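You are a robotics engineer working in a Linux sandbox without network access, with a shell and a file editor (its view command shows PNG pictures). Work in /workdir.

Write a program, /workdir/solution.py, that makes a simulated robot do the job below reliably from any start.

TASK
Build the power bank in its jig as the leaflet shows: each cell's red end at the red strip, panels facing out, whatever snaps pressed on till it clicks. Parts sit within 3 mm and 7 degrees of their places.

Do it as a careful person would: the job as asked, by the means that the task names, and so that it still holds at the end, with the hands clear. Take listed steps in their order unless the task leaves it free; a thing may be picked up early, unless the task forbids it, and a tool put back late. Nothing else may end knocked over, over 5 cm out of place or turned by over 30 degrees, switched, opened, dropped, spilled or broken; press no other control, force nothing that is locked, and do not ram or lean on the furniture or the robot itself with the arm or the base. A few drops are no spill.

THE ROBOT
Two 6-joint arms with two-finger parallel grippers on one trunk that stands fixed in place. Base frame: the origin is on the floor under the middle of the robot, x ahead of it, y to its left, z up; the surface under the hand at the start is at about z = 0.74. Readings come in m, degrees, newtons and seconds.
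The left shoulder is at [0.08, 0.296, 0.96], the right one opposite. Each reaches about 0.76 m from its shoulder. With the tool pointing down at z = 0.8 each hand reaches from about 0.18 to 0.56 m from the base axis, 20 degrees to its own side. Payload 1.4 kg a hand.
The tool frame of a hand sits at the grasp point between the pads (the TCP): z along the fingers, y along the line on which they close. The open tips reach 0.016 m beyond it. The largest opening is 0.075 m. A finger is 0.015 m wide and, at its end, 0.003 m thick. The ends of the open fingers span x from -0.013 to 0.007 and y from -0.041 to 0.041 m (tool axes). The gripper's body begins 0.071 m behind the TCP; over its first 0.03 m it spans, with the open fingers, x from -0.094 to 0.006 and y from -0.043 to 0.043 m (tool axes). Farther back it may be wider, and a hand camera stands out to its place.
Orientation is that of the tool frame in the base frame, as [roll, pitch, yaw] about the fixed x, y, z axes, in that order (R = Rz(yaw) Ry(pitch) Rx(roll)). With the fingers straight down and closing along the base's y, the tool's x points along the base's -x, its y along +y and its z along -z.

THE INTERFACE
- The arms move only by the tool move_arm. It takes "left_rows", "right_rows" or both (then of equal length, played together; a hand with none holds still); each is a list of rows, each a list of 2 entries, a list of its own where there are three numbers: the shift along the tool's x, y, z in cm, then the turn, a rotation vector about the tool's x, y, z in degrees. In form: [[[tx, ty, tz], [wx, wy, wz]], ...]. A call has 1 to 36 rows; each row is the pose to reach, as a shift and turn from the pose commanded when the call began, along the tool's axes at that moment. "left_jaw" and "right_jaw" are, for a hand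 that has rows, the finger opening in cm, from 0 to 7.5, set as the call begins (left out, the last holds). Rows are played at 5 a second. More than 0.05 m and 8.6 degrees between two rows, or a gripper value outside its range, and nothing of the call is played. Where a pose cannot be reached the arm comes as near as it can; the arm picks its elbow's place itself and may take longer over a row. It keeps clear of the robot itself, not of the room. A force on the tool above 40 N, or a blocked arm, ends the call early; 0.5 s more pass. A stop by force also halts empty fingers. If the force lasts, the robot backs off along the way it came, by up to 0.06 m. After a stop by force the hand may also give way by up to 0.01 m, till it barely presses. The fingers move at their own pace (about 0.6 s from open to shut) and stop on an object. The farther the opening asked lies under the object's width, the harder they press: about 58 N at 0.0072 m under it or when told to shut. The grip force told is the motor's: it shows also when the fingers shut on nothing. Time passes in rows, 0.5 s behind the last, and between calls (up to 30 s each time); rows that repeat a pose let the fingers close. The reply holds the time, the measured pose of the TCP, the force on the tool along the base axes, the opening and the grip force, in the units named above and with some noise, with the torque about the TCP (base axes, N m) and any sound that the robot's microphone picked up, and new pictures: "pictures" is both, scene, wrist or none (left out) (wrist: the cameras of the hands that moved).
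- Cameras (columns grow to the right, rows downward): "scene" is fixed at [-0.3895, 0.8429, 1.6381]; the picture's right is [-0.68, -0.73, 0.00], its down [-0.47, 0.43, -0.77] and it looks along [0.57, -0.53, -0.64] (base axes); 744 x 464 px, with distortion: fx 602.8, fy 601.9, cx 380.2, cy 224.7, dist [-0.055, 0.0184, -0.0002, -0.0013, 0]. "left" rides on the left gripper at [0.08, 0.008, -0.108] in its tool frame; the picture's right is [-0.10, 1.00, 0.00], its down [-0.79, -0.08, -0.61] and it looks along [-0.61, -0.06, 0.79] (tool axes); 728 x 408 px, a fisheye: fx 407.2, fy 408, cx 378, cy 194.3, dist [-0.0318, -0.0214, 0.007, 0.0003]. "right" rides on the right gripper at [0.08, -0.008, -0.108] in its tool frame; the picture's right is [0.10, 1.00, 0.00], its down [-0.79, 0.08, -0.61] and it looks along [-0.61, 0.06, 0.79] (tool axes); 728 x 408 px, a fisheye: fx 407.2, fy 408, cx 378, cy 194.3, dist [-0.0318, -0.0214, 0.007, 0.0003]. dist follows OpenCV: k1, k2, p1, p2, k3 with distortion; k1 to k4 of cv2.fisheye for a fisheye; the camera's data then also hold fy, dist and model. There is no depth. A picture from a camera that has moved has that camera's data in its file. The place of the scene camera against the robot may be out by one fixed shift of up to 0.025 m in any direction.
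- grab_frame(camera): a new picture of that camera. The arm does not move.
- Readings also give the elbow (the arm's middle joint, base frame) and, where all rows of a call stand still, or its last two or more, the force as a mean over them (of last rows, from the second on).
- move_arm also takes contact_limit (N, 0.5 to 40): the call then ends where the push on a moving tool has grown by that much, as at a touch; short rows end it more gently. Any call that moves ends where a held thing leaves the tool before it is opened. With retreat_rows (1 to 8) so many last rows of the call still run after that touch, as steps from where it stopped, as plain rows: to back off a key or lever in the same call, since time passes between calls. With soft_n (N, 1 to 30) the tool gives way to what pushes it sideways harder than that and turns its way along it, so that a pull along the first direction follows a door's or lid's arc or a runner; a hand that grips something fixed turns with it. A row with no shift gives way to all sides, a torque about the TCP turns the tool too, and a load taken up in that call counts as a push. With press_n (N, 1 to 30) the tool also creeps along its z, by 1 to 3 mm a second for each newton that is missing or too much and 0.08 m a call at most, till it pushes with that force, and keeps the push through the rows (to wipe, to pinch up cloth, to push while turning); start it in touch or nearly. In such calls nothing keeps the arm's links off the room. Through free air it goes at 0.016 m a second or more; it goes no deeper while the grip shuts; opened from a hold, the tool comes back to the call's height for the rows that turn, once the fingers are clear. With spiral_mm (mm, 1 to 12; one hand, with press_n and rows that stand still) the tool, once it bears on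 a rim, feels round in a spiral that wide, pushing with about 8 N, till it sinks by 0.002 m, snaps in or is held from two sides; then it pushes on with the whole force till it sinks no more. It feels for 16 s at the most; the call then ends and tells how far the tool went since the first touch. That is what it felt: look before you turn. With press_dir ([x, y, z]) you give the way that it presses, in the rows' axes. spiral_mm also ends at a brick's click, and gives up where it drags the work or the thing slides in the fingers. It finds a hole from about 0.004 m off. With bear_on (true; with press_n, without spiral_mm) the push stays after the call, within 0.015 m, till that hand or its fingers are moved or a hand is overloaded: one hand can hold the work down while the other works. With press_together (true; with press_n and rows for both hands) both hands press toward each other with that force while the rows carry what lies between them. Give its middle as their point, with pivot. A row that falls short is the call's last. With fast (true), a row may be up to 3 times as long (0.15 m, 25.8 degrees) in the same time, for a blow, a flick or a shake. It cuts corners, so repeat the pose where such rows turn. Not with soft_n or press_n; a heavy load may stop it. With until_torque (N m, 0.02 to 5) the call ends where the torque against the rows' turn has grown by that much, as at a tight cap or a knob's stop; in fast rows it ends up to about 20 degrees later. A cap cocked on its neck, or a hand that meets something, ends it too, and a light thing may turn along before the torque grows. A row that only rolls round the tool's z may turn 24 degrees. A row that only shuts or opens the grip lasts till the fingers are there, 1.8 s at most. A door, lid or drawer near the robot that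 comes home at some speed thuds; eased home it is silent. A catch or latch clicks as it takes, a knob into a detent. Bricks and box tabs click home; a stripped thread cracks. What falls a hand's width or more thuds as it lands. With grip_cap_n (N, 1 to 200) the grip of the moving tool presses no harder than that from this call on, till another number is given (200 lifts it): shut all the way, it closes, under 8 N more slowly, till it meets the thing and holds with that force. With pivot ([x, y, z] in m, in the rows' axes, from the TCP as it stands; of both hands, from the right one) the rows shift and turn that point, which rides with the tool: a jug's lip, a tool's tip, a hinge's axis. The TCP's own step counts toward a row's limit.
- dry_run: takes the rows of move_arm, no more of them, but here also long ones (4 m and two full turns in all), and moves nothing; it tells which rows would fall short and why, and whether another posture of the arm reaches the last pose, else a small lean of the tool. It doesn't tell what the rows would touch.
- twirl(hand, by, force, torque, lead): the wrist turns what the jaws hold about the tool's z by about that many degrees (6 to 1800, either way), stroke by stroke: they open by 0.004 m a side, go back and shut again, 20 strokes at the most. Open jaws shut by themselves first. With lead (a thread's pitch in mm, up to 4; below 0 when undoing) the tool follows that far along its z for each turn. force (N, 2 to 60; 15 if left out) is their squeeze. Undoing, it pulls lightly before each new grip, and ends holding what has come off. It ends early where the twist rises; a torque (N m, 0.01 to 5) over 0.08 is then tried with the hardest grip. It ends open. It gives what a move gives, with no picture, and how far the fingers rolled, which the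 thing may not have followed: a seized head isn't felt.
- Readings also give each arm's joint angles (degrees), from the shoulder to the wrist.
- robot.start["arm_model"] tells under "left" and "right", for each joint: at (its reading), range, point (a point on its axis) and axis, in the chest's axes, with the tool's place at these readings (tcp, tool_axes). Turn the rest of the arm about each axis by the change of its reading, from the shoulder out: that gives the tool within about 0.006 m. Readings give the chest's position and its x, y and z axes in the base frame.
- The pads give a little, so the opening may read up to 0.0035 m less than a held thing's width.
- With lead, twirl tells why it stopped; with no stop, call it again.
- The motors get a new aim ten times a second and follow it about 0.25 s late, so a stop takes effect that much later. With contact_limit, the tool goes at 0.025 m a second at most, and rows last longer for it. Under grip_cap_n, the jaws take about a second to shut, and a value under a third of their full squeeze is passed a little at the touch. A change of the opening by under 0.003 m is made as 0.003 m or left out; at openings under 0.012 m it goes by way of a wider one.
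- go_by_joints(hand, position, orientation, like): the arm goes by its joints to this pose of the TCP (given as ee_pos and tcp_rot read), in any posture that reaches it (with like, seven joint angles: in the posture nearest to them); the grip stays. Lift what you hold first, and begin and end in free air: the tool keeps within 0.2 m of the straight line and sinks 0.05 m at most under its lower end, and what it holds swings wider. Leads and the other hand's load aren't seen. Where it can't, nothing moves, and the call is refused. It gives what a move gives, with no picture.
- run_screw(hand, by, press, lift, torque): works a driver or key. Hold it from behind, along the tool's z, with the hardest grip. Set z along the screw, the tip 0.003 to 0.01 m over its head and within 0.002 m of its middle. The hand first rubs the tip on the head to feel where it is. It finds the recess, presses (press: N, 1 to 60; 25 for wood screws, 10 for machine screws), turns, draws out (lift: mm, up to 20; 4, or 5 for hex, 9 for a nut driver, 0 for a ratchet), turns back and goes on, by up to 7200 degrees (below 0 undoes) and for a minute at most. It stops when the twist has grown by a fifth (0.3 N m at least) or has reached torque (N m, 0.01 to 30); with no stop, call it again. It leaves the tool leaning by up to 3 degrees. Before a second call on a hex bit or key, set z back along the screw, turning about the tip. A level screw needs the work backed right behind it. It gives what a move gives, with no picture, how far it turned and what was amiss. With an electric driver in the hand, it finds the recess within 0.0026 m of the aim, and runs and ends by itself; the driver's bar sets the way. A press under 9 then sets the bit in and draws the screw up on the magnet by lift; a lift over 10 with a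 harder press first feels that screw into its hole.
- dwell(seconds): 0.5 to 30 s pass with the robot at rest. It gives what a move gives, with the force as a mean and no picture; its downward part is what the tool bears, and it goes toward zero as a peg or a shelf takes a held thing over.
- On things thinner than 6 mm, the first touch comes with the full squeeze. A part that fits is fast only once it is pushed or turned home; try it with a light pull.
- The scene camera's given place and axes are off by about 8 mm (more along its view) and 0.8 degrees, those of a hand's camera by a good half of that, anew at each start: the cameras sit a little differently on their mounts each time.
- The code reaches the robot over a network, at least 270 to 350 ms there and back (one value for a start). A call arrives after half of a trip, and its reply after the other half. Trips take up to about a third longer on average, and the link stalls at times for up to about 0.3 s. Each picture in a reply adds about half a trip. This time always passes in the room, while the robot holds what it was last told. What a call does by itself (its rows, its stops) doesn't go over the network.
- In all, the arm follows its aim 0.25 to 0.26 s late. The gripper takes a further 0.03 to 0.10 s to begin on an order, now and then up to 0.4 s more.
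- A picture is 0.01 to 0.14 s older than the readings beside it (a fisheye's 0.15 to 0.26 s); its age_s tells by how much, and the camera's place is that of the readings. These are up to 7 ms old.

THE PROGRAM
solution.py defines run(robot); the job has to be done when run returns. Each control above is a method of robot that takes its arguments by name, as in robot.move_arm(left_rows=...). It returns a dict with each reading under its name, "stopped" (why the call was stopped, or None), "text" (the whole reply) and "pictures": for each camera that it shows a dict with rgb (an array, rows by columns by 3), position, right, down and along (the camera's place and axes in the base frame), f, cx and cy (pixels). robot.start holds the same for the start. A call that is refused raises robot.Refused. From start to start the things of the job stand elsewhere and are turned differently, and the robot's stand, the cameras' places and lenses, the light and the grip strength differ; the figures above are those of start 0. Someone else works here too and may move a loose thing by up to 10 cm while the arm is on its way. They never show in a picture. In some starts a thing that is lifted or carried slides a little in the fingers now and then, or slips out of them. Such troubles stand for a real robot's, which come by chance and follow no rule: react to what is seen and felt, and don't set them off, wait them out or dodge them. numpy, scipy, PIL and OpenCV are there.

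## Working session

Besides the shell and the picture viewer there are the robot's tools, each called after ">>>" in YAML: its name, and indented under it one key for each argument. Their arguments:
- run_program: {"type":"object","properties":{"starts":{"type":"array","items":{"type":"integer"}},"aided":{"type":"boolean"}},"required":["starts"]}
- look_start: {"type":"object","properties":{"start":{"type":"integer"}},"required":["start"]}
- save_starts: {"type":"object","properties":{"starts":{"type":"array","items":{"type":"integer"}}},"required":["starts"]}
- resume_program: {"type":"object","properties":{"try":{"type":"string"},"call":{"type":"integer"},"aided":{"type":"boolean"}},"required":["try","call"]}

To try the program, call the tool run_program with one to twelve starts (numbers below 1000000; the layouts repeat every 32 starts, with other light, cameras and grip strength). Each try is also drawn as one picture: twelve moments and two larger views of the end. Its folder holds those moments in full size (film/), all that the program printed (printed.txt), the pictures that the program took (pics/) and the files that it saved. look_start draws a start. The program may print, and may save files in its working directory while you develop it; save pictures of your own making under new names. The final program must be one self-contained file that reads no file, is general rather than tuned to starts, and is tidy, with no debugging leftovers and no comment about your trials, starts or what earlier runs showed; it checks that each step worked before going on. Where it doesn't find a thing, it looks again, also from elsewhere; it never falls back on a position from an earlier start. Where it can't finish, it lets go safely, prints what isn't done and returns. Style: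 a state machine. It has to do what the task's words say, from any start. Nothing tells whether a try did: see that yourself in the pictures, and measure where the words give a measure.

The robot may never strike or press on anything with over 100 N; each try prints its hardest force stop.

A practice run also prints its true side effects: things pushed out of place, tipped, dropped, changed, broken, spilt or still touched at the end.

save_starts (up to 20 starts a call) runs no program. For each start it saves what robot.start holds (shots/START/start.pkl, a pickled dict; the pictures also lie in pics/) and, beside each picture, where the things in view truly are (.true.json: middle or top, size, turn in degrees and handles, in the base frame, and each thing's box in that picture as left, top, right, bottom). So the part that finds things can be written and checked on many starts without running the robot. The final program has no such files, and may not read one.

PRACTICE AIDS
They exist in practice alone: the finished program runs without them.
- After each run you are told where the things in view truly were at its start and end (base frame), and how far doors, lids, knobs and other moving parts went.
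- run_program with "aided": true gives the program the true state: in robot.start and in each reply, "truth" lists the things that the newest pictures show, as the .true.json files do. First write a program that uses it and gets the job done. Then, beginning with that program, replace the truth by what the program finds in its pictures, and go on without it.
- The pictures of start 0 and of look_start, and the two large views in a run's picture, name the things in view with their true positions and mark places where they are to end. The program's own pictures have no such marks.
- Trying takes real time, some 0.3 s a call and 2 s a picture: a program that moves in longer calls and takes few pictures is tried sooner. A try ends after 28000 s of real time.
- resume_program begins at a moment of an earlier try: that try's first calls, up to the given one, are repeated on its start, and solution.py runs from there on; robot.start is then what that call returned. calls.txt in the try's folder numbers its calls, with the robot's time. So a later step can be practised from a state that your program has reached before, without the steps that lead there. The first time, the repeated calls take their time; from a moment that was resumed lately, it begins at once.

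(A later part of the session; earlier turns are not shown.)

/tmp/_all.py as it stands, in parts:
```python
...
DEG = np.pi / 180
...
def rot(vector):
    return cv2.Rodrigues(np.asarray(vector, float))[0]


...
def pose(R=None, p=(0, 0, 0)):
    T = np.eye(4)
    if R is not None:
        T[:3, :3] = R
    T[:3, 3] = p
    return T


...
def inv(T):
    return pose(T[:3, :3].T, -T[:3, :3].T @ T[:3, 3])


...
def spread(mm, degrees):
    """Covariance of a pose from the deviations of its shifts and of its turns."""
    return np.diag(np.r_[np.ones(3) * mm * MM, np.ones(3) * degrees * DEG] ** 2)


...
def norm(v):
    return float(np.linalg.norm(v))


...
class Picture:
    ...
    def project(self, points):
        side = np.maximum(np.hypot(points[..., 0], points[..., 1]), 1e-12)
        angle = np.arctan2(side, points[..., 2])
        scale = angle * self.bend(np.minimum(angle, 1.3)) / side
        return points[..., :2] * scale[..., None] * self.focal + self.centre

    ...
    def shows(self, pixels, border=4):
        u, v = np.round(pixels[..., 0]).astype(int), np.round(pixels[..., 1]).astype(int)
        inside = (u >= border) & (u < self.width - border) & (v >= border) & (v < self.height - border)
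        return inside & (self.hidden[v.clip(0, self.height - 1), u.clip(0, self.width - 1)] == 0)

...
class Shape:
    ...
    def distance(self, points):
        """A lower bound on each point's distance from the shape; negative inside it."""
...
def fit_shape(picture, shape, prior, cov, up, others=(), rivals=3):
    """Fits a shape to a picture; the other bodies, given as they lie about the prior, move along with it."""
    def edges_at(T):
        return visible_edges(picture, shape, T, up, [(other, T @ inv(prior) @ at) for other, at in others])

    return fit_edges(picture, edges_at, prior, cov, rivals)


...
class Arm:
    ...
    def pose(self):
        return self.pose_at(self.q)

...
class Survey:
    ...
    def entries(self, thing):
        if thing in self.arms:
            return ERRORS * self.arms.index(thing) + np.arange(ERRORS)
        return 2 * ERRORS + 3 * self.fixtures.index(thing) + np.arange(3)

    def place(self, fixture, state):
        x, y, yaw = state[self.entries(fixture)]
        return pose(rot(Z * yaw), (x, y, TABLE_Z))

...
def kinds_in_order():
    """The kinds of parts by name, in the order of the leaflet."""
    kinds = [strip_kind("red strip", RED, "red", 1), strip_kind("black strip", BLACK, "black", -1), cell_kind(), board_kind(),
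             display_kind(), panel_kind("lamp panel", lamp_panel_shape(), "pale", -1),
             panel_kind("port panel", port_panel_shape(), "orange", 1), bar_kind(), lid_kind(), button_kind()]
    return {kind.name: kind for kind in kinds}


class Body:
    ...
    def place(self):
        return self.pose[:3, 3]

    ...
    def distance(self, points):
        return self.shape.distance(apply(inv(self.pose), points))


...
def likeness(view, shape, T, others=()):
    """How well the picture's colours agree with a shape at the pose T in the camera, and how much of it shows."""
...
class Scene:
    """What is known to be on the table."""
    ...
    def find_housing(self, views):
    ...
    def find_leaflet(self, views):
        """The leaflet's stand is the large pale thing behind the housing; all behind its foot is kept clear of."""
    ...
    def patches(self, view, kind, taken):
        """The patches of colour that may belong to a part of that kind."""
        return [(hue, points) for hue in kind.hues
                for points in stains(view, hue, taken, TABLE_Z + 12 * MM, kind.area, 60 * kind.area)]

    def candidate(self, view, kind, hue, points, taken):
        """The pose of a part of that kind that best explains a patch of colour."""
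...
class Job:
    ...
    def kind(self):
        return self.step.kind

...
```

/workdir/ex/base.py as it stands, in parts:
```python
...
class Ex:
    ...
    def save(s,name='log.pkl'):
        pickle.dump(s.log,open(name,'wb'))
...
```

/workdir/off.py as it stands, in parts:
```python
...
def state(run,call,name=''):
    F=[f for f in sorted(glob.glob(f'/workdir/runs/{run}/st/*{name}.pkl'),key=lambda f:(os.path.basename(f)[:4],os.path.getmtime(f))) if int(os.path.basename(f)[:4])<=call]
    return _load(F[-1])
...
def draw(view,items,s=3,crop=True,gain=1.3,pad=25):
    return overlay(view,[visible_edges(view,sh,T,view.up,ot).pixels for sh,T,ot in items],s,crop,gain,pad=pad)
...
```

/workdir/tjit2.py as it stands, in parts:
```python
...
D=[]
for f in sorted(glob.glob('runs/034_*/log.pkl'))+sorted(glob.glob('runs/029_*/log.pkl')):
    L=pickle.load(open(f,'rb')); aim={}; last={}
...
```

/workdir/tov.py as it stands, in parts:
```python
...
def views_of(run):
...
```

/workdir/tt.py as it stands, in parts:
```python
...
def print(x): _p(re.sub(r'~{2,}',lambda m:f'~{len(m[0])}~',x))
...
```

View /workdir/v/a.png

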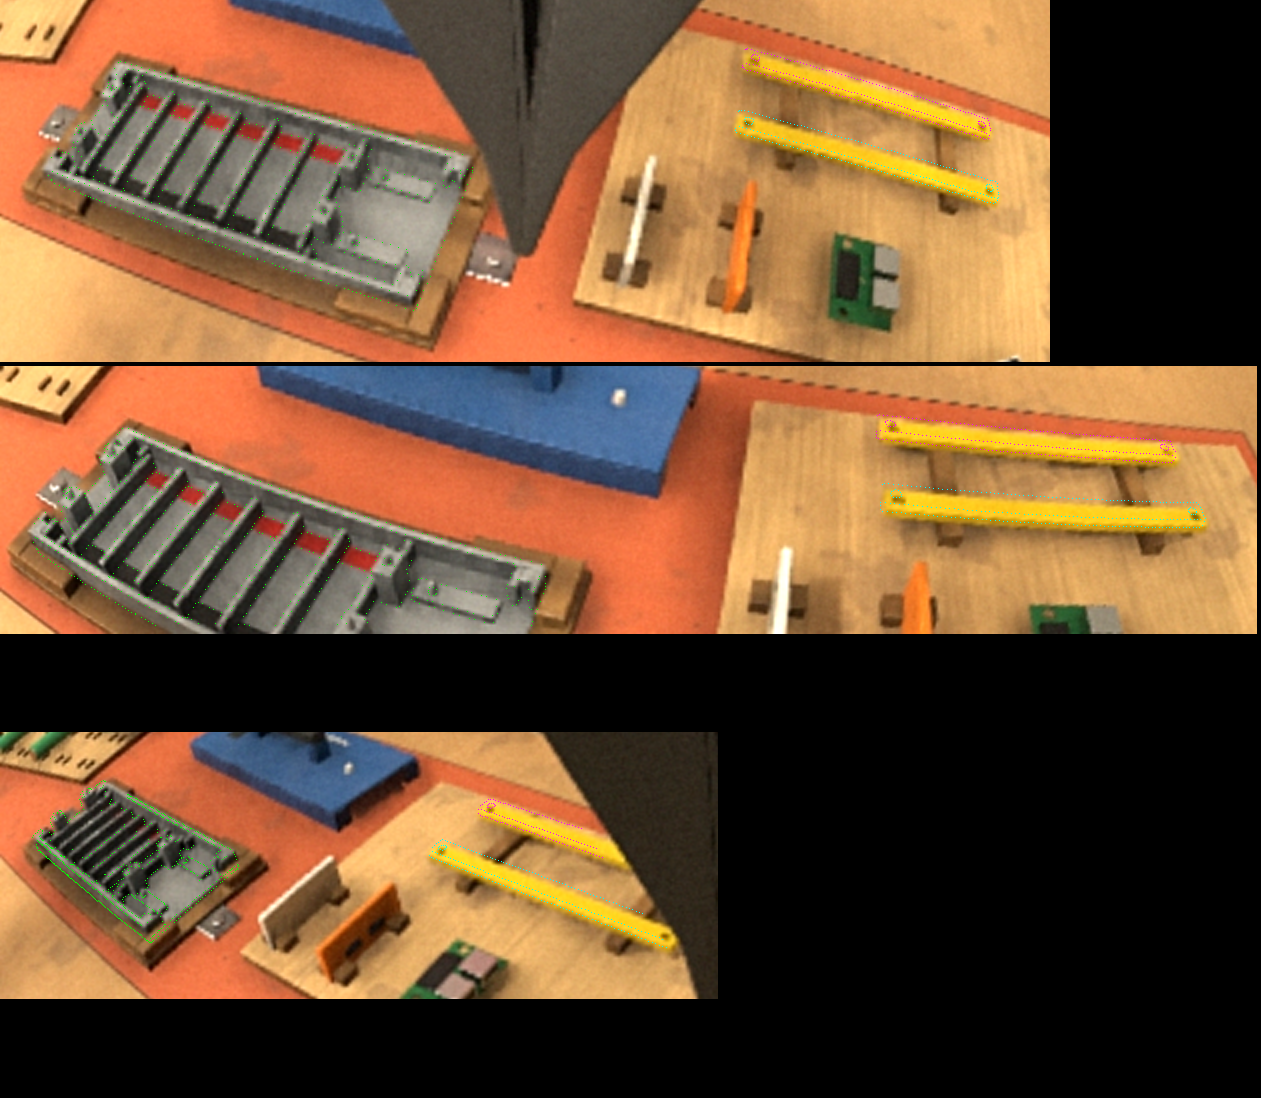

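```bash
cd /workdir; cat > t1.py <<'E'
from tov import *
ims=[]
for run in '034_start67','034_start64','034_start76','034_start84','034_start86','034_start69':
    job,Vs,tr=views_of(run); S=Scene(job.rig.arms); K=kinds_in_order(); S.find_housing(Vs); S.find_leaflet(Vs); k=K['display']
    t=[t for t in tr if 'display' in t['name']][0]
    for i,v in enumerate(Vs):
        T=inv(v.camera)@pose(rot(Z*t['yaw']*DEG),t['centre'])
        if T[2,3]<0.05 or norm(T[:3,3])>.45 or not v.shows(v.project(T[:3,3])): continue
        f=fit_shape(v,k.shape,T,spread(5,4),v.up)
        taken=S.taken(v,k.hues)
        c=[(h,round(S.candidate(v,k,h,q,taken)[1],2)) for h,q in S.patches(v,k,taken) if norm(np.median(q,0)-t['centre'])<0.03]
        print(run,i,'r%.2f score %.2f n%d merit %.2f like %.2f'%(norm(T[:3,3]),f.score,f.count,f.merit,likeness(v,k.shape,f.T)[0]),[(h,float(x)) for h,x in c])
        ims.append(draw(v,[(k.shape,f.T,[])],s=5,pad=8,gain=1.5))
save(ims,cols=6)
E
python3 t1.py
```

```text
034_start67 5 r0.35 score 0.32 n196 merit 0.29 like 0.73 [('blue', 0.45), ('pale', 0.46)]
034_start67 6 r0.35 score 0.25 n209 merit 0.23 like 0.72 [('blue', 0.4), ('pale', 0.4)]
034_start64 7 r0.45 score 0.40 n121 merit 0.36 like 0.51 [('pale', 0.4)]
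034_start64 8 r0.36 score 0.42 n184 merit 0.39 like 0.51 [('pale', 0.44)]
034_start76 7 r0.45 score 0.43 n120 merit 0.39 like 0.50 [('pale', 0.45)]
034_start76 8 r0.37 score 0.37 n165 merit 0.34 like 0.52 [('pale', 0.42)]
034_start76 9 r0.43 score 0.41 n144 merit 0.38 like 0.56 [('pale', 0.44)]
034_start84 5 r0.43 score 0.39 n168 merit 0.36 like 0.51 [('pale', 0.45)]
034_start84 6 r0.40 score 0.34 n187 merit 0.32 like 0.61 [('blue', 0.43), ('pale', 0.43)]
034_start84 7 r0.36 score 0.38 n198 merit 0.36 like 0.72 [('blue', 0.5), ('pale', 0.51)]
034_start69 5 r0.41 score 0.42 n145 merit 0.39 like 0.57 [('blue', 0.45), ('pale', 0.45)]
034_start69 6 r0.37 score 0.30 n142 merit 0.28 like 0.78 [('blue', 0.46), ('pale', 0.42)]
034_start69 7 r0.34 score 0.54 n155 merit 0.50 like 0.74 [('blue', 0.61), ('pale', 0.61)]
```

View /workdir/v/a.png

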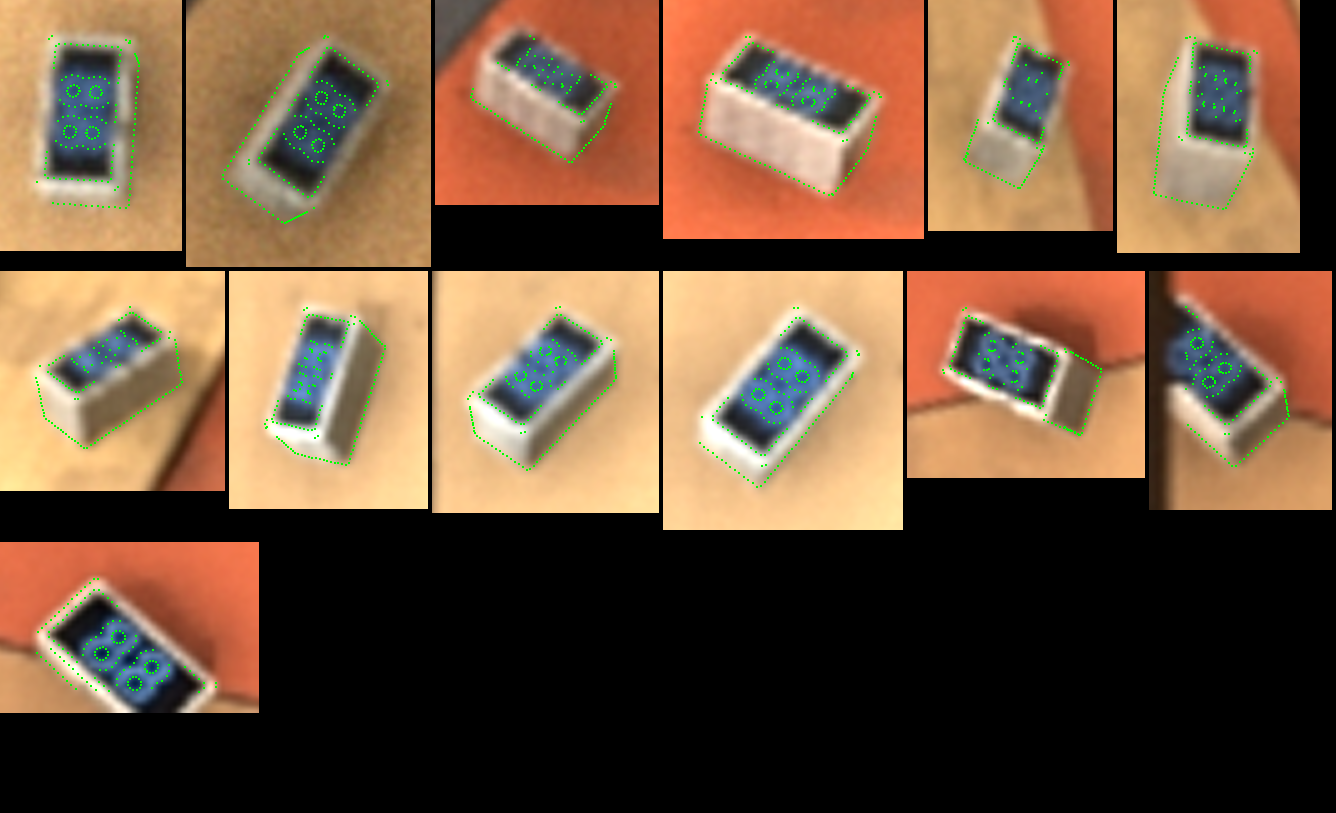

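```bash
cd /workdir; for r in runs/034_*; do grep -B4 "inspect display" $r/trace.txt | grep reexamine | awk -v r=$r '{printf "%s %s; ", r, $3}'; done; echo; cat > t1.py <<'E'
from tov import *
from multiprocessing import Pool
def f(run):
    job,Vs,tr=views_of(run); S=job.scene; k=job.kinds['display']
    for a in job.rig.arms: a.errors=S.survey.state[S.survey.entries(a)]
    S.parts=[p for p in S.parts if p.kind.name not in('display','button')]
    out=[]
    for name in 'display','button':
      k=job.kinds[name]; t=[t for t in tr if name in t['name']]; good=[];bad=[]
      for i,v in enumerate(Vs):
        taken=S.taken(v,k.hues)
        for h,q in S.patches(v,k,taken):
            if S.leaflet and S.leaflet.distance(np.median(q,0))<0: continue
            p,m=S.candidate(v,k,h,q,taken)
            if p: (good if t and norm(p.place-t[0]['centre'])<0.025 else bad).append((round(float(m),2),i,tuple((p.place[:2]*1000).round().astype(int).tolist())))
      out.append(f"{name} true {[g[0] for g in sorted(good)[::-1][:3]]} false {sorted(bad)[::-1][:3]}")
    print(run,' | '.join(out),flush=True)
with Pool(2) as p: p.map(f,[os.path.basename(r) for r in sorted(glob.glob('runs/034_*'))],1)
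E
python3 t1.py
```

```text
runs/034_start64 0.68; runs/034_start64 0.68; runs/034_start66 0.71; runs/034_start69 0.71; runs/034_start69 0.70; runs/034_start70 0.75; runs/034_start70 0.63; runs/034_start70 0.63; runs/034_start74 0.64; runs/034_start74 0.68; runs/034_start76 0.64; runs/034_start76 0.64; runs/034_start77 0.48; runs/034_start77 0.48; runs/034_start84 0.49; runs/034_start84 0.48; 
034_start65 display true [0.55, 0.55, 0.53] false [(0.41, 5, (458, -55)), (0.32, 8, (459, -49)), (0.28, 7, (463, -47))] | button true [0.79, 0.77, 0.76] false []
034_start64 display true [0.44, 0.42, 0.41] false [(0.45, 5, (407, -53)), (0.39, 7, (419, -45)), (0.35, 9, (417, -65))] | button true [0.76, 0.75, 0.68] false []
034_start66 display true [0.51, 0.5, 0.45] false [(0.4, 2, (453, 164)), (0.31, 9, (463, -109)), (0.28, 0, (454, 179))] | button true [0.64, 0.64] false []
034_start67 display true [0.46, 0.45, 0.4] false [(0.46, 2, (415, 125)), (0.32, 5, (406, -150)), (0.29, 7, (414, -145))] | button true [0.76, 0.76, 0.73] false []
034_start69 display true [0.61, 0.61, 0.55] false [(0.53, 1, (416, 177)), (0.41, 5, (412, -100)), (0.4, 2, (419, 170))] | button true [0.77, 0.74, 0.73] false []
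034_start70 display true [0.54, 0.51, 0.47] false [(0.38, 1, (163, 240)), (0.37, 5, (510, -101)), (0.33, 9, (512, -112))] | button true [0.76, 0.71, 0.71] false []
034_start74 display true [0.51, 0.51, 0.5] false [(0.5, 7, (734, 118)), (0.45, 3, (452, 125)), (0.42, 7, (501, -332))] | button true [0.75, 0.73, 0.72] false []
034_start76 display true [0.51, 0.45, 0.4] false [(0.43, 9, (465, -59)), (0.4, 2, (458, 220)), (0.38, 5, (460, -54))] | button true [0.75, 0.72, 0.71] false []
034_start77 display true [0.41, 0.38, 0.34] false [(0.37, 5, (460, -149)), (0.36, 7, (459, -139)), (0.35, 9, (466, -159))] | button true [0.78, 0.77, 0.73] false []
034_start81 display true [0.63, 0.63, 0.61] false [(0.54, 2, (330, -309)), (0.34, 5, (461, -151)), (0.34, 2, (149, -149))] | button true [0.77, 0.76, 0.75] false [(0.09, 7, (524, 144)), (0.08, 9, (438, -144))]
034_start84 display true [0.55, 0.51, 0.5] false [(0.42, 5, (505, -56)), (0.38, 4, (195, 175)), (0.28, 8, (507, -52))] | button true [0.73, 0.72, 0.7] false []
034_start86 display true [0.32, 0.32, 0.29] false [(0.41, 4, (471, 87)), (0.41, 3, (458, 79)), (0.39, 2, (147, -262))] | button true [0.78, 0.76, 0.73] false [(0.49, 3, (602, 363)), (0.43, 2, (600, 359))]
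```

```bash
cd /workdir && ls && wc -l src/*.py && cat src/k_rig.py
```

```text
aims.py
bak
build.py
cover.py
crops.py
dev.py
dq.py
e1.py
ed.py
ex
fh2.py
finger.pkl
fitfinger.py
fithousing.py
fitparts.py
fittray.py
fr3.py
fric.py
fric2.py
hviews.pkl
hviews2.pkl
kcal.py
kin0.py
mont.py
off.py
ortho.py
pics
plot.py
runs
shots
show.py
solution.py
src
src_020
src_021
src_026
src_029
src_034
start0
t.py
t1.py
t2.py
tail.py
tbut.py
tfind.py
tgauge.py
thous.py
thv.py
tinsp.py
tjit.py
tjit2.py
tov.py
tpan.py
tpan2.py
tplan.out
tplan.py
tr.py
trace.py
treach.py
trel.py
tri.py
troll.py
troll2.py
tseat.py
tset.py
tslip.py
tsnap.py
tt.py
tt.sh
v
vis0.py
    98 src/a_geom.py
   319 src/b_vision.py
    71 src/c_hand.py
   129 src/d_models.py
    65 src/e_kinematics.py
   182 src/f_arm.py
   207 src/g_parts.py
   159 src/h_find.py
   309 src/i_scene.py
   272 src/j_plan.py
   145 src/k_rig.py
   592 src/m_job.py
  2548 total


# ---------------------------------------------------------------- moving the arms

PRESSES = (20, 27, 33)      # newtons, one after the other till the click


class Halted(Exception):
    """A move ended early."""


def between(A, B, count):
    """Poses along the straight way from A to B, ending with B."""
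    turning = rotvec(A[:3, :3].T @ B[:3, :3])
    return [pose(A[:3, :3] @ rot(turning * s), A[:3, 3] + s * (B[:3, 3] - A[:3, 3])) for s in np.arange(1, count + 1) / count]


def strides(A, B, step):
    """How many rows the way from A to B takes."""
    twist = to_twist(inv(A) @ B)
    return int(max(norm(twist[:3]) / step, norm(twist[3:]) / (7 * DEG))) + 1


class Rig:
    """The robot's controls, in terms of paths of joint angles. It counts the snaps heard, less those that popped open."""

    def __init__(self, robot):
        self.robot, self.arms = robot, [Arm(hand, robot.start) for hand in SIDE]
        self.snaps = self.pops = 0

    def call(self, control, **arguments):
        try:
            reply = getattr(self.robot, control)(**arguments)
        except self.robot.Refused as reason:
            raise Halted(reason) from None
        for arm in self.arms:
            arm.read(reply)
        heard = str(reply.get("heard"))
        self.snaps += heard.count("click") + heard.count("snap") - heard.count("pop")
        self.pops += heard.count("pop")
        return reply

    def jump(self, arm, q):
        """Goes by the joints; afterwards the commanded pose is known exactly."""
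        T = arm.base @ chain(q)[0]
        angles = Rotation.from_matrix(T[:3, :3]).as_euler("xyz", degrees=True)
        self.call("go_by_joints", hand=arm.hand, position=T[:3, 3].tolist(), orientation=angles.tolist(),
                  like=(np.insert(q, 2, 0) / DEG).tolist())
        arm.aim, arm.adrift = q, False

    def play(self, arm, path, jaw=None, pictures="none"):
        """Moves through the joint angles of a path."""
        steps = [arm.aim]
        for q in map(within_limits, path):
            count = max(strides(chain(steps[-1])[0], chain(q)[0], 0.04), int(np.abs(q - steps[-1]).max() / (10 * DEG)) + 1)
            steps += list(np.linspace(steps[-1], q, count + 1)[1:])
        options = {} if jaw is None else {arm.hand + "_jaw": 100 * min(max(jaw, 0.0), WIDE)}
        for first in range(1, len(steps), 36):
            origin, part = inv(chain(arm.aim)[0]), steps[first:first + 36]
            twists = [to_twist(origin @ chain(q)[0]) for q in part]
            options[arm.hand + "_rows"] = [[(t[:3] * 100).tolist(), (t[3:] / DEG).tolist()] for t in twists]
            reply = self.call("move_arm", pictures=pictures, **options)
            options, arm.aim = {}, part[-1]
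            if reply["stopped"] or any("out of reach" in key for key in reply):
                arm.aim, arm.adrift = arm.q, True
                raise Halted(reply["stopped"] or "a pose is out of reach")
        return reply

    def look(self, arm):
        """The hand's picture, once the arm has come to rest."""
        for _ in range(3):
            before = arm.pose
            reply = self.play(arm, [arm.aim], pictures="wrist")
            if norm((arm.pose - before)[:3, 3]) < 1.5 * MM:
                break
        return View(arm, reply["pictures"][arm.hand]).mask_fingers()

    def grip(self, arm, jaw):
        self.play(arm, [arm.aim], jaw)

    def relax(self, arm):
        """Takes all strain out of the arm, so that it stays where it is when it lets go."""
        self.play(arm, [arm.q])

    def line(self, arm, T, step=0.02):
        """The path straight from the commanded pose to T."""
        start = arm.pose_at(arm.aim)
        return [arm.joints_for(A) for A in between(start, T, strides(start, T, step))]

    def raised(self, arm, q, floor):
        """Joint angles at which the hand and what it holds are clear of the floor and of the robot."""
        T = arm.pose_at(q)
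        points = hand_points(T, max(arm.opening, arm.jaw))
        lowest = points[:, 2].min()
        if arm.holding:
            lowest = min(lowest, apply(T @ inv(arm.grasp), arm.holding.shape.corners)[:, 2].min())
        lift = max(floor - lowest, 0) * Z + off_shoulder(arm, T)
        lift += off_plate(points + lift)
        return within_limits(arm.joints_for(shift(*lift) @ T)) if lift.any() else q

    def route(self, arm, T, floor):
        """The path that rises clear of the floor, crosses over by the joints and comes down to T."""
        end = arm.joints_for(T)
        up, over = self.raised(arm, arm.aim, floor), self.raised(arm, end, floor)
        across = np.linspace(up, over, strides(chain(up)[0], chain(over)[0], 0.03) + 1)[1:]
        down = between(arm.pose_at(over), T, strides(arm.pose_at(over), T, 0.015))
        return (self.line(arm, arm.pose_at(up)) + [self.raised(arm, q, floor) for q in across] +
                [arm.joints_for(A) for A in down])

    def settle(self, arm, T, point, across, upright, tries, step=3 * MM):
        """Goes straight to T, then makes up for friction till a point of the tool is within the given distances."""
        path = self.line(arm, shift(*arm.bias) @ T, step)
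        for _ in range(tries):
            self.play(arm, path)
            miss = apply(T, point) - apply(arm.pose, point)
            arm.bias = (arm.bias + 0.8 * miss).clip(-8 * MM, 8 * MM)
            if (np.abs(miss) < [across, across, upright]).all():
                break
            path = [arm.joints_for(shift(*arm.bias) @ T)]
        return miss

    def hop(self, arm, T, top, bottom):
        """Lifts the command to a height over T, moves it across, and lowers it gently to another height."""
        start, T = arm.pose_at(arm.aim), shift(*arm.bias[:2]) @ T
        lift = T[2, 3] + top - start[2, 3]
        poses = [shift(z=lift * s) @ start for s in (0.6, 1, 1)] if lift > 5 * MM else []
        poses += [shift(z=z) @ T for z in np.linspace(top, bottom, int((top - bottom) / (3 * MM)) + 2)]
        self.play(arm, [arm.joints_for(A) for A in poses])

    def rub(self, arm, T, point, load, push):
        """Bears with a load on a point of the tool and pushes it along to where T puts it; then the push ends."""
        q, point = arm.joints_for(T), apply(T, point)
        rest = q + arm.torques(q, -load * Z, point) / STIFFNESS
        far = rest + (arm.torques(q, push, point) + FRICTION * np.tanh((q - arm.q) / (0.3 * DEG))) / STIFFNESS
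        self.play(arm, [*np.linspace(arm.aim, far, 4)[1:], far, far, rest] if push.any() else [rest, rest])

    def press(self, arm, point, snaps):
        """Presses down with a point of the tool, harder each time, till there are more snaps than that."""
        rest, point = arm.q, apply(arm.pose, point)
        with suppress(Halted):
            for force in PRESSES:
                strain = arm.torques(rest, -force * Z, point) / STIFFNESS
                self.play(arm, [rest + s * strain for s in (0.25, 0.45, 0.6, 0.75, 0.88, 1, 1, 1, 0.7, 0.4, 0.2, 0.1)])
                if self.snaps > snaps:
                    break
```

```bash
cd /workdir && cat src/i_scene.py
```

```text
CELL_TRAY_HOLDS = [("red strip", 0, 0, 17), ("black strip", 0, -46, 17)]
PART_TRAY_HOLDS = [("bar", 5, 75, 18.3), ("bar", 5, 123, 18.3), ("port panel", -65, 0, 20.5), ("circuit board", 0, 0, 20.7),
                   ("lamp panel", -115, 0, 20.5)]
FAINT, FAIR, GOOD = 0.28, 0.38, 0.45    # matches that do for a part in its seat, where it is expected, and for a new find


class Scene:
    """What is known to be on the table."""

    def __init__(self, arms):
        self.survey = Survey(arms)
        self.housing, self.jig, self.leaflet = None, Body(jig_shape(), None), None
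        self.trays, self.holders, self.parts, self.merged = [], [], [], []
        self.tray_kinds = [(cell_tray_shape(), CELL_TRAY_HOLDS), (part_tray_shape(), PART_TRAY_HOLDS)]

    def bodies(self, but=None):
        fixed = [self.housing, self.jig] if self.housing else []
        return [body for body in fixed + self.trays + self.parts if body is not but]

    def around(self, view, body):
        """The other bodies that may cover or back this one in a picture, with their poses in the camera."""
        reach, to_camera = norm(body.shape.bounds[1] - body.shape.bounds[0]) / 2 + 0.04, inv(view.camera)
        return [(other.shape, to_camera @ other.pose) for other in self.bodies(body)
                if other.pose is not None and other.distance(body.place) < reach]

    def taken(self, view, hues, also=()):
        """The pixels that known parts account for, and those of the housing if it has one of these hues."""
        mask, alike = np.zeros(view.hidden.shape, bool), bool({"pale", "black", "red"} & set(hues))
        for body in [self.housing] * alike + self.parts + self.merged + list(also):
            mask |= hull_mask(view, body.shape, inv(view.camera) @ body.pose, 2.5 * MM)
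        return mask

    def gaps(self, points):
        """How high each point is over the table or a tray."""
        under = points * [1, 1, 0] + (TABLE_Z + 4 * MM) * Z
        return points[..., 2] - TABLE_Z - 8 * MM * sum(tray.distance(under) < -1.5 * MM for tray in self.trays)

    def on_housing(self, point):
        return self.housing.distance(np.r_[point[:2], TABLE_Z + 7 * MM]) < 3 * MM

    def loose(self, kind):
        return [part for part in self.parts if part.kind is kind and part.seat is None]

    def missing(self, kind):
        return len(kind.seats) - sum(part.kind is kind for part in self.parts + self.merged)

    def holder(self, part):
        """The pose of the tray's holder in which a part stands, if any."""
        for kind, tray, at in self.holders:
            offset = apply(inv(tray.pose @ at), part.place)
            if kind is part.kind and norm(offset[:2]) < 14 * MM and part.pose[2, 2] > 0.93:
                return tray.pose @ at

    def sight(self, view, fixture, least=0.0):
        """Finds a fixed thing in a picture and learns from it; gives its pose if it shows well."""
        prior, cov = self.survey.prior(view, fixture)
        if prior[2, 3] < 0.05 or norm(prior[:3, 3]) > 0.58:
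            return None
        fit = fit_shape(view, fixture.shape, prior, cov, view.up, self.around(view, fixture))
        if fit.count < 80 or fit.score < max(least, 0.2 + 22 / fit.count) or fit.cost > 40:
            return None
        self.survey.learn(view, fixture, fit)
        self.refresh()
        return view.camera @ fit.T

    def sight_fixtures(self, view):
        for fixture in self.survey.fixtures:
            near = fixture.distance(view.arm.pose_at(view.q)[:3, 3]) < 0.15
            if near and self.sight(view, fixture, 0.4) is None and fixture in self.trays:
                self.follow(view, fixture)

    def follow(self, view, tray):
        """Finds a tray again if it has been pushed."""
        prior = inv(view.camera) @ tray.pose
        fit = fit_shape(view, tray.shape, prior, spread([15, 15, 2], [0.6, 0.6, 4]), view.up, self.around(view, tray))
        if fit.count > 250 and fit.score > 0.5 and norm((fit.T - prior)[:3, 3]) > 6 * MM:
            self.survey.forget(tray)
            self.survey.learn(view, tray, fit)
            self.refresh()

    def merge(self, part):
        """Makes a part that has snapped on the housing one body with it; the lid covers all that is in it."""
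        lid = part.kind.name == "lid"
        if part in self.parts and part.kind.name != "display":
            shape = part.shape.joined(gloom_shape()) if part.kind.name == "cell" else part.shape
            self.housing.shape = closed_shape() if lid else self.housing.shape.joined(shape, part.seat[:3, 3])
            self.merged += [other for other in self.parts if other is part or lid and other.seat is not None]
            self.parts = [other for other in self.parts if other not in self.merged]

    def refresh(self):
        """Keeps all things where the survey now puts them."""
        self.jig.pose = self.housing.pose
        for part in self.parts + self.merged:
            if part.seat is not None:
                part.pose = self.housing.pose @ part.seat
            elif part.anchor:
                arm, q, held = part.anchor
                part.pose = arm.pose_at(q) @ held
        for arm in self.survey.arms:
            if arm.holding:
                arm.holding.pose = arm.held

    def adopt(self, fixture, views, fits):
        """Takes a fixed thing into the survey, from fits (merit, view, fit) and then from the other pictures."""
        fits = sorted(fits, key=lambda entry: -entry[0])
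        fixture.pose, used = fits[0][1].camera @ fits[0][2].T, []
        self.survey.add(fixture)
        for merit, view, fit in fits:
            if merit > 0.7 * fits[0][0] and view not in used and self.survey.surprise(view, fixture, fit) < 30:
                self.survey.learn(view, fixture, fit)
                self.refresh()
                used.append(view)
        for _ in range(2):
            for view in sorted(views, key=lambda view: off_centre(view, fixture.place)):
                if view not in used and self.sight(view, fixture, 0.47) is not None:
                    used.append(view)

    def find_housing(self, views):
        shape, fits = housing_shape(), []
        for view in views:
            nothing = np.zeros(view.hidden.shape, bool)
            for points in stains(view, "pale", nothing, TABLE_Z + 15 * MM, 0.003, 0.04):
                placing = inv(view.camera) @ best_placing(view, shape, "pale", np.eye(4), TABLE_Z, points, nothing)
                for prior in placing, placing @ HALF_TURN:
                    cov = spread([9, 6, 5], [3, 3, 4]) + along_ray(prior, 25)
                    fit = fit_shape(view, shape, prior, cov, view.up, [(self.jig.shape, prior)])
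                    fits.append((fit.merit * min(1, fit.count / 400), view, fit))
        if any(merit > 0.45 for merit, _, _ in fits):
            self.housing = Body(shape, None)
            self.adopt(self.housing, views, fits)

    def find_leaflet(self, views):
        """The leaflet's stand is the large pale thing behind the housing; all behind its foot is kept clear of."""
        frame, feet = self.housing.pose, []
        for view in views:
            pale = (hue_map(view) == HUES.index("pale")) & (view.hidden == 0) & ~self.taken(view, ["pale"])
            pale = cv2.morphologyEx(pale.astype(np.uint8), cv2.MORPH_OPEN, np.ones((3, 25), np.uint8))
            x, y, _ = apply(inv(frame), on_level(view, np.argwhere(pale)[:, ::-1], TABLE_Z)).T
            behind = np.sort(y[(abs(x) < 0.25) & (0.12 < y) & (y < 0.4)])
            if len(behind) > 500:
                feet.append(behind[100])
        if feet:
            lean = shift(y=np.median(feet) - 10 * MM) @ turn(X, -10 * DEG)
            self.leaflet = Body(Shape([(-330, 330, 0, 300, -10, 300, WHITE)], step=50), frame @ lean)

    def find_tray(self, views, shape, holders):
        """Looks for a tray under the parts that stand in its holders: (kind, x, y) in millimetres."""
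        fits = []
        for kind, x, y in holders:
            for part in self.loose(kind):
                view = min(views, key=lambda view: off_centre(view, part.place))
                for twin in kind.twins:
                    level = pose(rot(Z * heading(part.pose @ twin)), (*part.place[:2], TABLE_Z))
                    tray = Body(shape, level @ shift(-x * MM, -y * MM))
                    cov = carried(spread([3, 3, 5], 2), shift(x * MM, y * MM))
                    fit = fit_shape(view, shape, inv(view.camera) @ tray.pose, cov, view.up, self.around(view, tray), 1)
                    fits.append((fit.merit * min(1, fit.count / 200), view, fit))
        best = max(fits, key=lambda entry: entry[0], default=(0,))
        if best[0] > 0.3:
            self.trays.append(Body(shape, None))
            self.adopt(self.trays[-1], views, [best])
            return self.trays[-1]

    def examine(self, view, part, mm=1.0, least=FAIR):
        """Fits a loose part to a picture. Gives how well it matched, and how much the picture has to say."""
        prior, others = inv(view.camera) @ part.pose, self.around(view, part)
        if prior[2, 3] < 0.05 or norm(prior[:3, 3]) > 0.65:
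            return 0.0, 0.0
        shown = likeness(view, part.shape, prior, others)[1]
        if shown < 0.35:
            return 0.0, 0.0
        fit = fit_shape(view, part.shape, prior, part.cov + view.arm_doubt(prior, mm, 0.3 * mm), view.up, others)
        match = np.sqrt(max(fit.merit, 0) * likeness(view, part.shape, fit.T, others)[0])
        match *= part.kind.likelihood(view.camera @ fit.T) + 0.5 * hollowness(view, part.shape, fit.T)
        if match > least:
            part.pose = view.camera @ fit.T
            part.cov = 4 * fit.cov + spread(0.4, 0.6) + along_ray(fit.T, 15 * norm(fit.T[:3, 3]))
            part.pin(view.arm, view.q)
        return match, shown * min(1, 0.25 / norm(prior[:3, 3])) ** 2

    def reexamine(self, view, part):
        """Whether a picture shows the part about where it was, lying in any way; brings its pose up to date."""
        rivals = [Body(part.shape, part.pose, part.kind, part.cov + spread(6, 8))]
        match = self.examine(view, part, 2)[0]
        if match < 0.75 and not (self.holder(part) is not None and match > GOOD):
            self.parts.remove(part)
            taken = self.taken(view, part.kind.hues)
            rivals += [Body(part.shape, shift(*part.place) @ guise, part.kind, spread(3, 10)) for guise in part.kind.guises]
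            rivals = [(rival, self.examine(view, rival)[0]) for rival in rivals]
            rivals += [self.candidate(view, part.kind, hue, points, taken) for hue, points in self.patches(view, part.kind, taken)
                       if np.abs(points - part.place).max(1).min() < 15 * MM]
            rival, rival_match = max(rivals, key=lambda entry: entry[1])
            if rival_match > max(match + 0.06, GOOD) and rival.distance(part.place) < 25 * MM:
                part.pose, part.cov, part.anchor, match = rival.pose, rival.cov, rival.anchor, rival_match
                self.ground(part)
                self.examine(view, part)
            self.parts.append(part)
        if match > FAIR:
            self.orient([view], part)
            self.ground(part)
            self.parts = [other for other in self.parts if other is part or other.seat is not None or other.distance(part.place) > 0]
        return match > FAIR

    def rise(self, part):
        """How much higher than its pose a part likeliest lies; None where it clearly rests on another thing."""
        lifts, lean = np.arange(-15, 30) * MM, part.pose[:3, :3] @ part.cov[:3, :3] @ part.pose[2, :3]
        points = apply(part.pose, part.shape.points[::2]) + np.outer(lifts, lean / lean[2])[:, None]
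        gaps = self.gaps(points).min(1)
        best = np.argmin((gaps / (1.2 * MM)).clip(None, 3) ** 2 + lifts ** 2 / lean[2])
        return lifts[best] - gaps[best] if gaps[best] < 3.6 * MM else None

    def ground(self, part):
        """Lays a part on its holder, the tray or the table."""
        if self.on_housing(part.place):
            return
        holder, up = self.holder(part), part.pose[2, :3]
        flat = max((rest[2, :3] for rest in part.kind.rests), key=lambda axis: axis @ up)
        if holder is not None or angle_between(flat, up) < part.kind.levels:
            part.constrain(np.c_[np.zeros((3, 3)), skew(up)], flat - up, 0.2 * DEG)
        rise = self.rise(part) if holder is None else holder[2, 3] - part.place[2]
        if rise is not None:
            part.constrain(np.r_[part.pose[2, :3], np.zeros(3)][None], [rise], 1.0 * MM)
        if holder is not None and len(part.kind.twins) == 1 and part.pose[:3, 0] @ holder[:3, 0] < 0:
            part.pose, part.cov = part.pose @ HALF_TURN, carried(part.cov, HALF_TURN)
        part.pin(*part.anchor[:2])

    def patches(self, view, kind, taken):
        """The patches of colour that may belong to a part of that kind."""
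        return [(hue, points) for hue in kind.hues
                for points in stains(view, hue, taken, TABLE_Z + 12 * MM, kind.area, 60 * kind.area)]

    def candidate(self, view, kind, hue, points, taken):
        """The pose of a part of that kind that best explains a patch of colour."""
        best, best_match = None, 0.0
        for rest, floor in product(kind.rests, (9, 16, 23) if self.on_housing(np.median(points, 0)) else (6,)):
            height = TABLE_Z + floor * MM + kind.half_height(rest)
            part = Body(kind.shape, best_placing(view, kind.shape, hue, rest, height, points, taken), kind)
            part.cov = carried(spread(2, 5 if kind.axle is None else [12, 12, 4]), inv(rest)) + along_ray(inv(view.camera) @ part.pose, 9)
            match = self.examine(view, part)[0]
            if match > best_match:
                best, best_match = part, match
        return best, best_match

    def orient(self, views, part):
        """Turns a part into another pose of the same outline, if the pictures show its marks that way."""
        seen = [(view, inv(view.camera) @ part.pose) for view in views]
        votes = [sum(contest(view, part.shape, T, T @ flip) for view, T in seen) for flip in part.kind.flips]
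        if min(votes, default=0) < -0.25:
            flip = part.kind.flips[np.argmin([vote - part.kind.likelihood(part.pose @ flip)
                                              for vote, flip in zip(votes, part.kind.flips)])]
            part.pose, part.cov = part.pose @ flip, carried(part.cov, inv(flip))
            part.pin(*part.anchor[:2])

    def confirm(self, views, part):
        """Fits a part to the pictures that should show it best; gives how well they bear it out."""
        nearest = sorted(views, key=lambda view: -off_centre(view, part.place))[-4:]
        looks = np.array([self.examine(view, part, 2.5) for view in nearest[-1:] + nearest])[1:]
        self.orient([view for view, (match, _) in zip(nearest, looks) if match > GOOD], part)
        return looks[:, 0] @ looks[:, 1] / (looks[:, 1].sum() + 0.02)

    def find(self, views, kind, guesses=()):
        """Adds the parts of a kind that are not known yet, as far as the pictures show them."""
        found = [Body(kind.shape, T, kind, spread(2, 1.5)) for T in guesses]
        merits, tried = [self.confirm(views, part) for part in found], set()
        for view in views * 2:
            if sum(merit > 0.55 for merit in merits) >= self.missing(kind) + (not guesses):
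                break
            taken = self.taken(view, kind.hues, [part for part, merit in zip(found, merits) if merit > GOOD])
            for hue, points in self.patches(view, kind, taken):
                mark = (view, tuple(points.mean(0).round(2)))
                if mark in tried or self.leaflet and self.leaflet.distance(np.median(points, 0)) < 0:
                    continue
                tried.add(mark)
                part, match = self.candidate(view, kind, hue, points, taken)
                if match > GOOD:
                    found.append(part)
                    merits.append(self.confirm(views, part))
        for merit, part in sorted(zip(merits, found), key=lambda entry: -entry[0]):
            apart = all(other.distance(part.place) > 0 for other in self.parts)
            if merit > GOOD and apart and self.missing(kind):
                self.parts.append(part)

    def take_stock(self, views, kinds):
        """Finds the parts that are still missing, and the trays that some of them come in."""
        for name in "lid", "bar", "cell", "red strip", "black strip", "port panel":
            if self.missing(kinds[name]):
                self.find(views, kinds[name])
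        for shape, holders in self.tray_kinds[:]:
            tray = self.find_tray(views, shape, [(kinds[name], x, y) for name, x, y, _ in holders])
            if tray:
                self.tray_kinds.remove((shape, holders))
                for name, *place in holders:
                    self.holders.append((kinds[name], tray, shift(*np.array(place) * MM)))
                    if self.missing(kinds[name]):
                        self.find(views, kinds[name], [tray.pose @ self.holders[-1][2]])
        for kind in kinds.values():
            if self.missing(kind):
                self.find(views, kind)
        for part in self.parts:
            if part.seat is None:
                self.ground(part)


def off_centre(view, point):
    """Smaller for the pictures that show a point nearer and more in their middle."""
    seen = apply(inv(view.camera), point)
    return norm(seen) * (1 + angle_between(seen, np.array([0, -0.15, 1]))) + (not view.shows(view.project(seen), 30))
```

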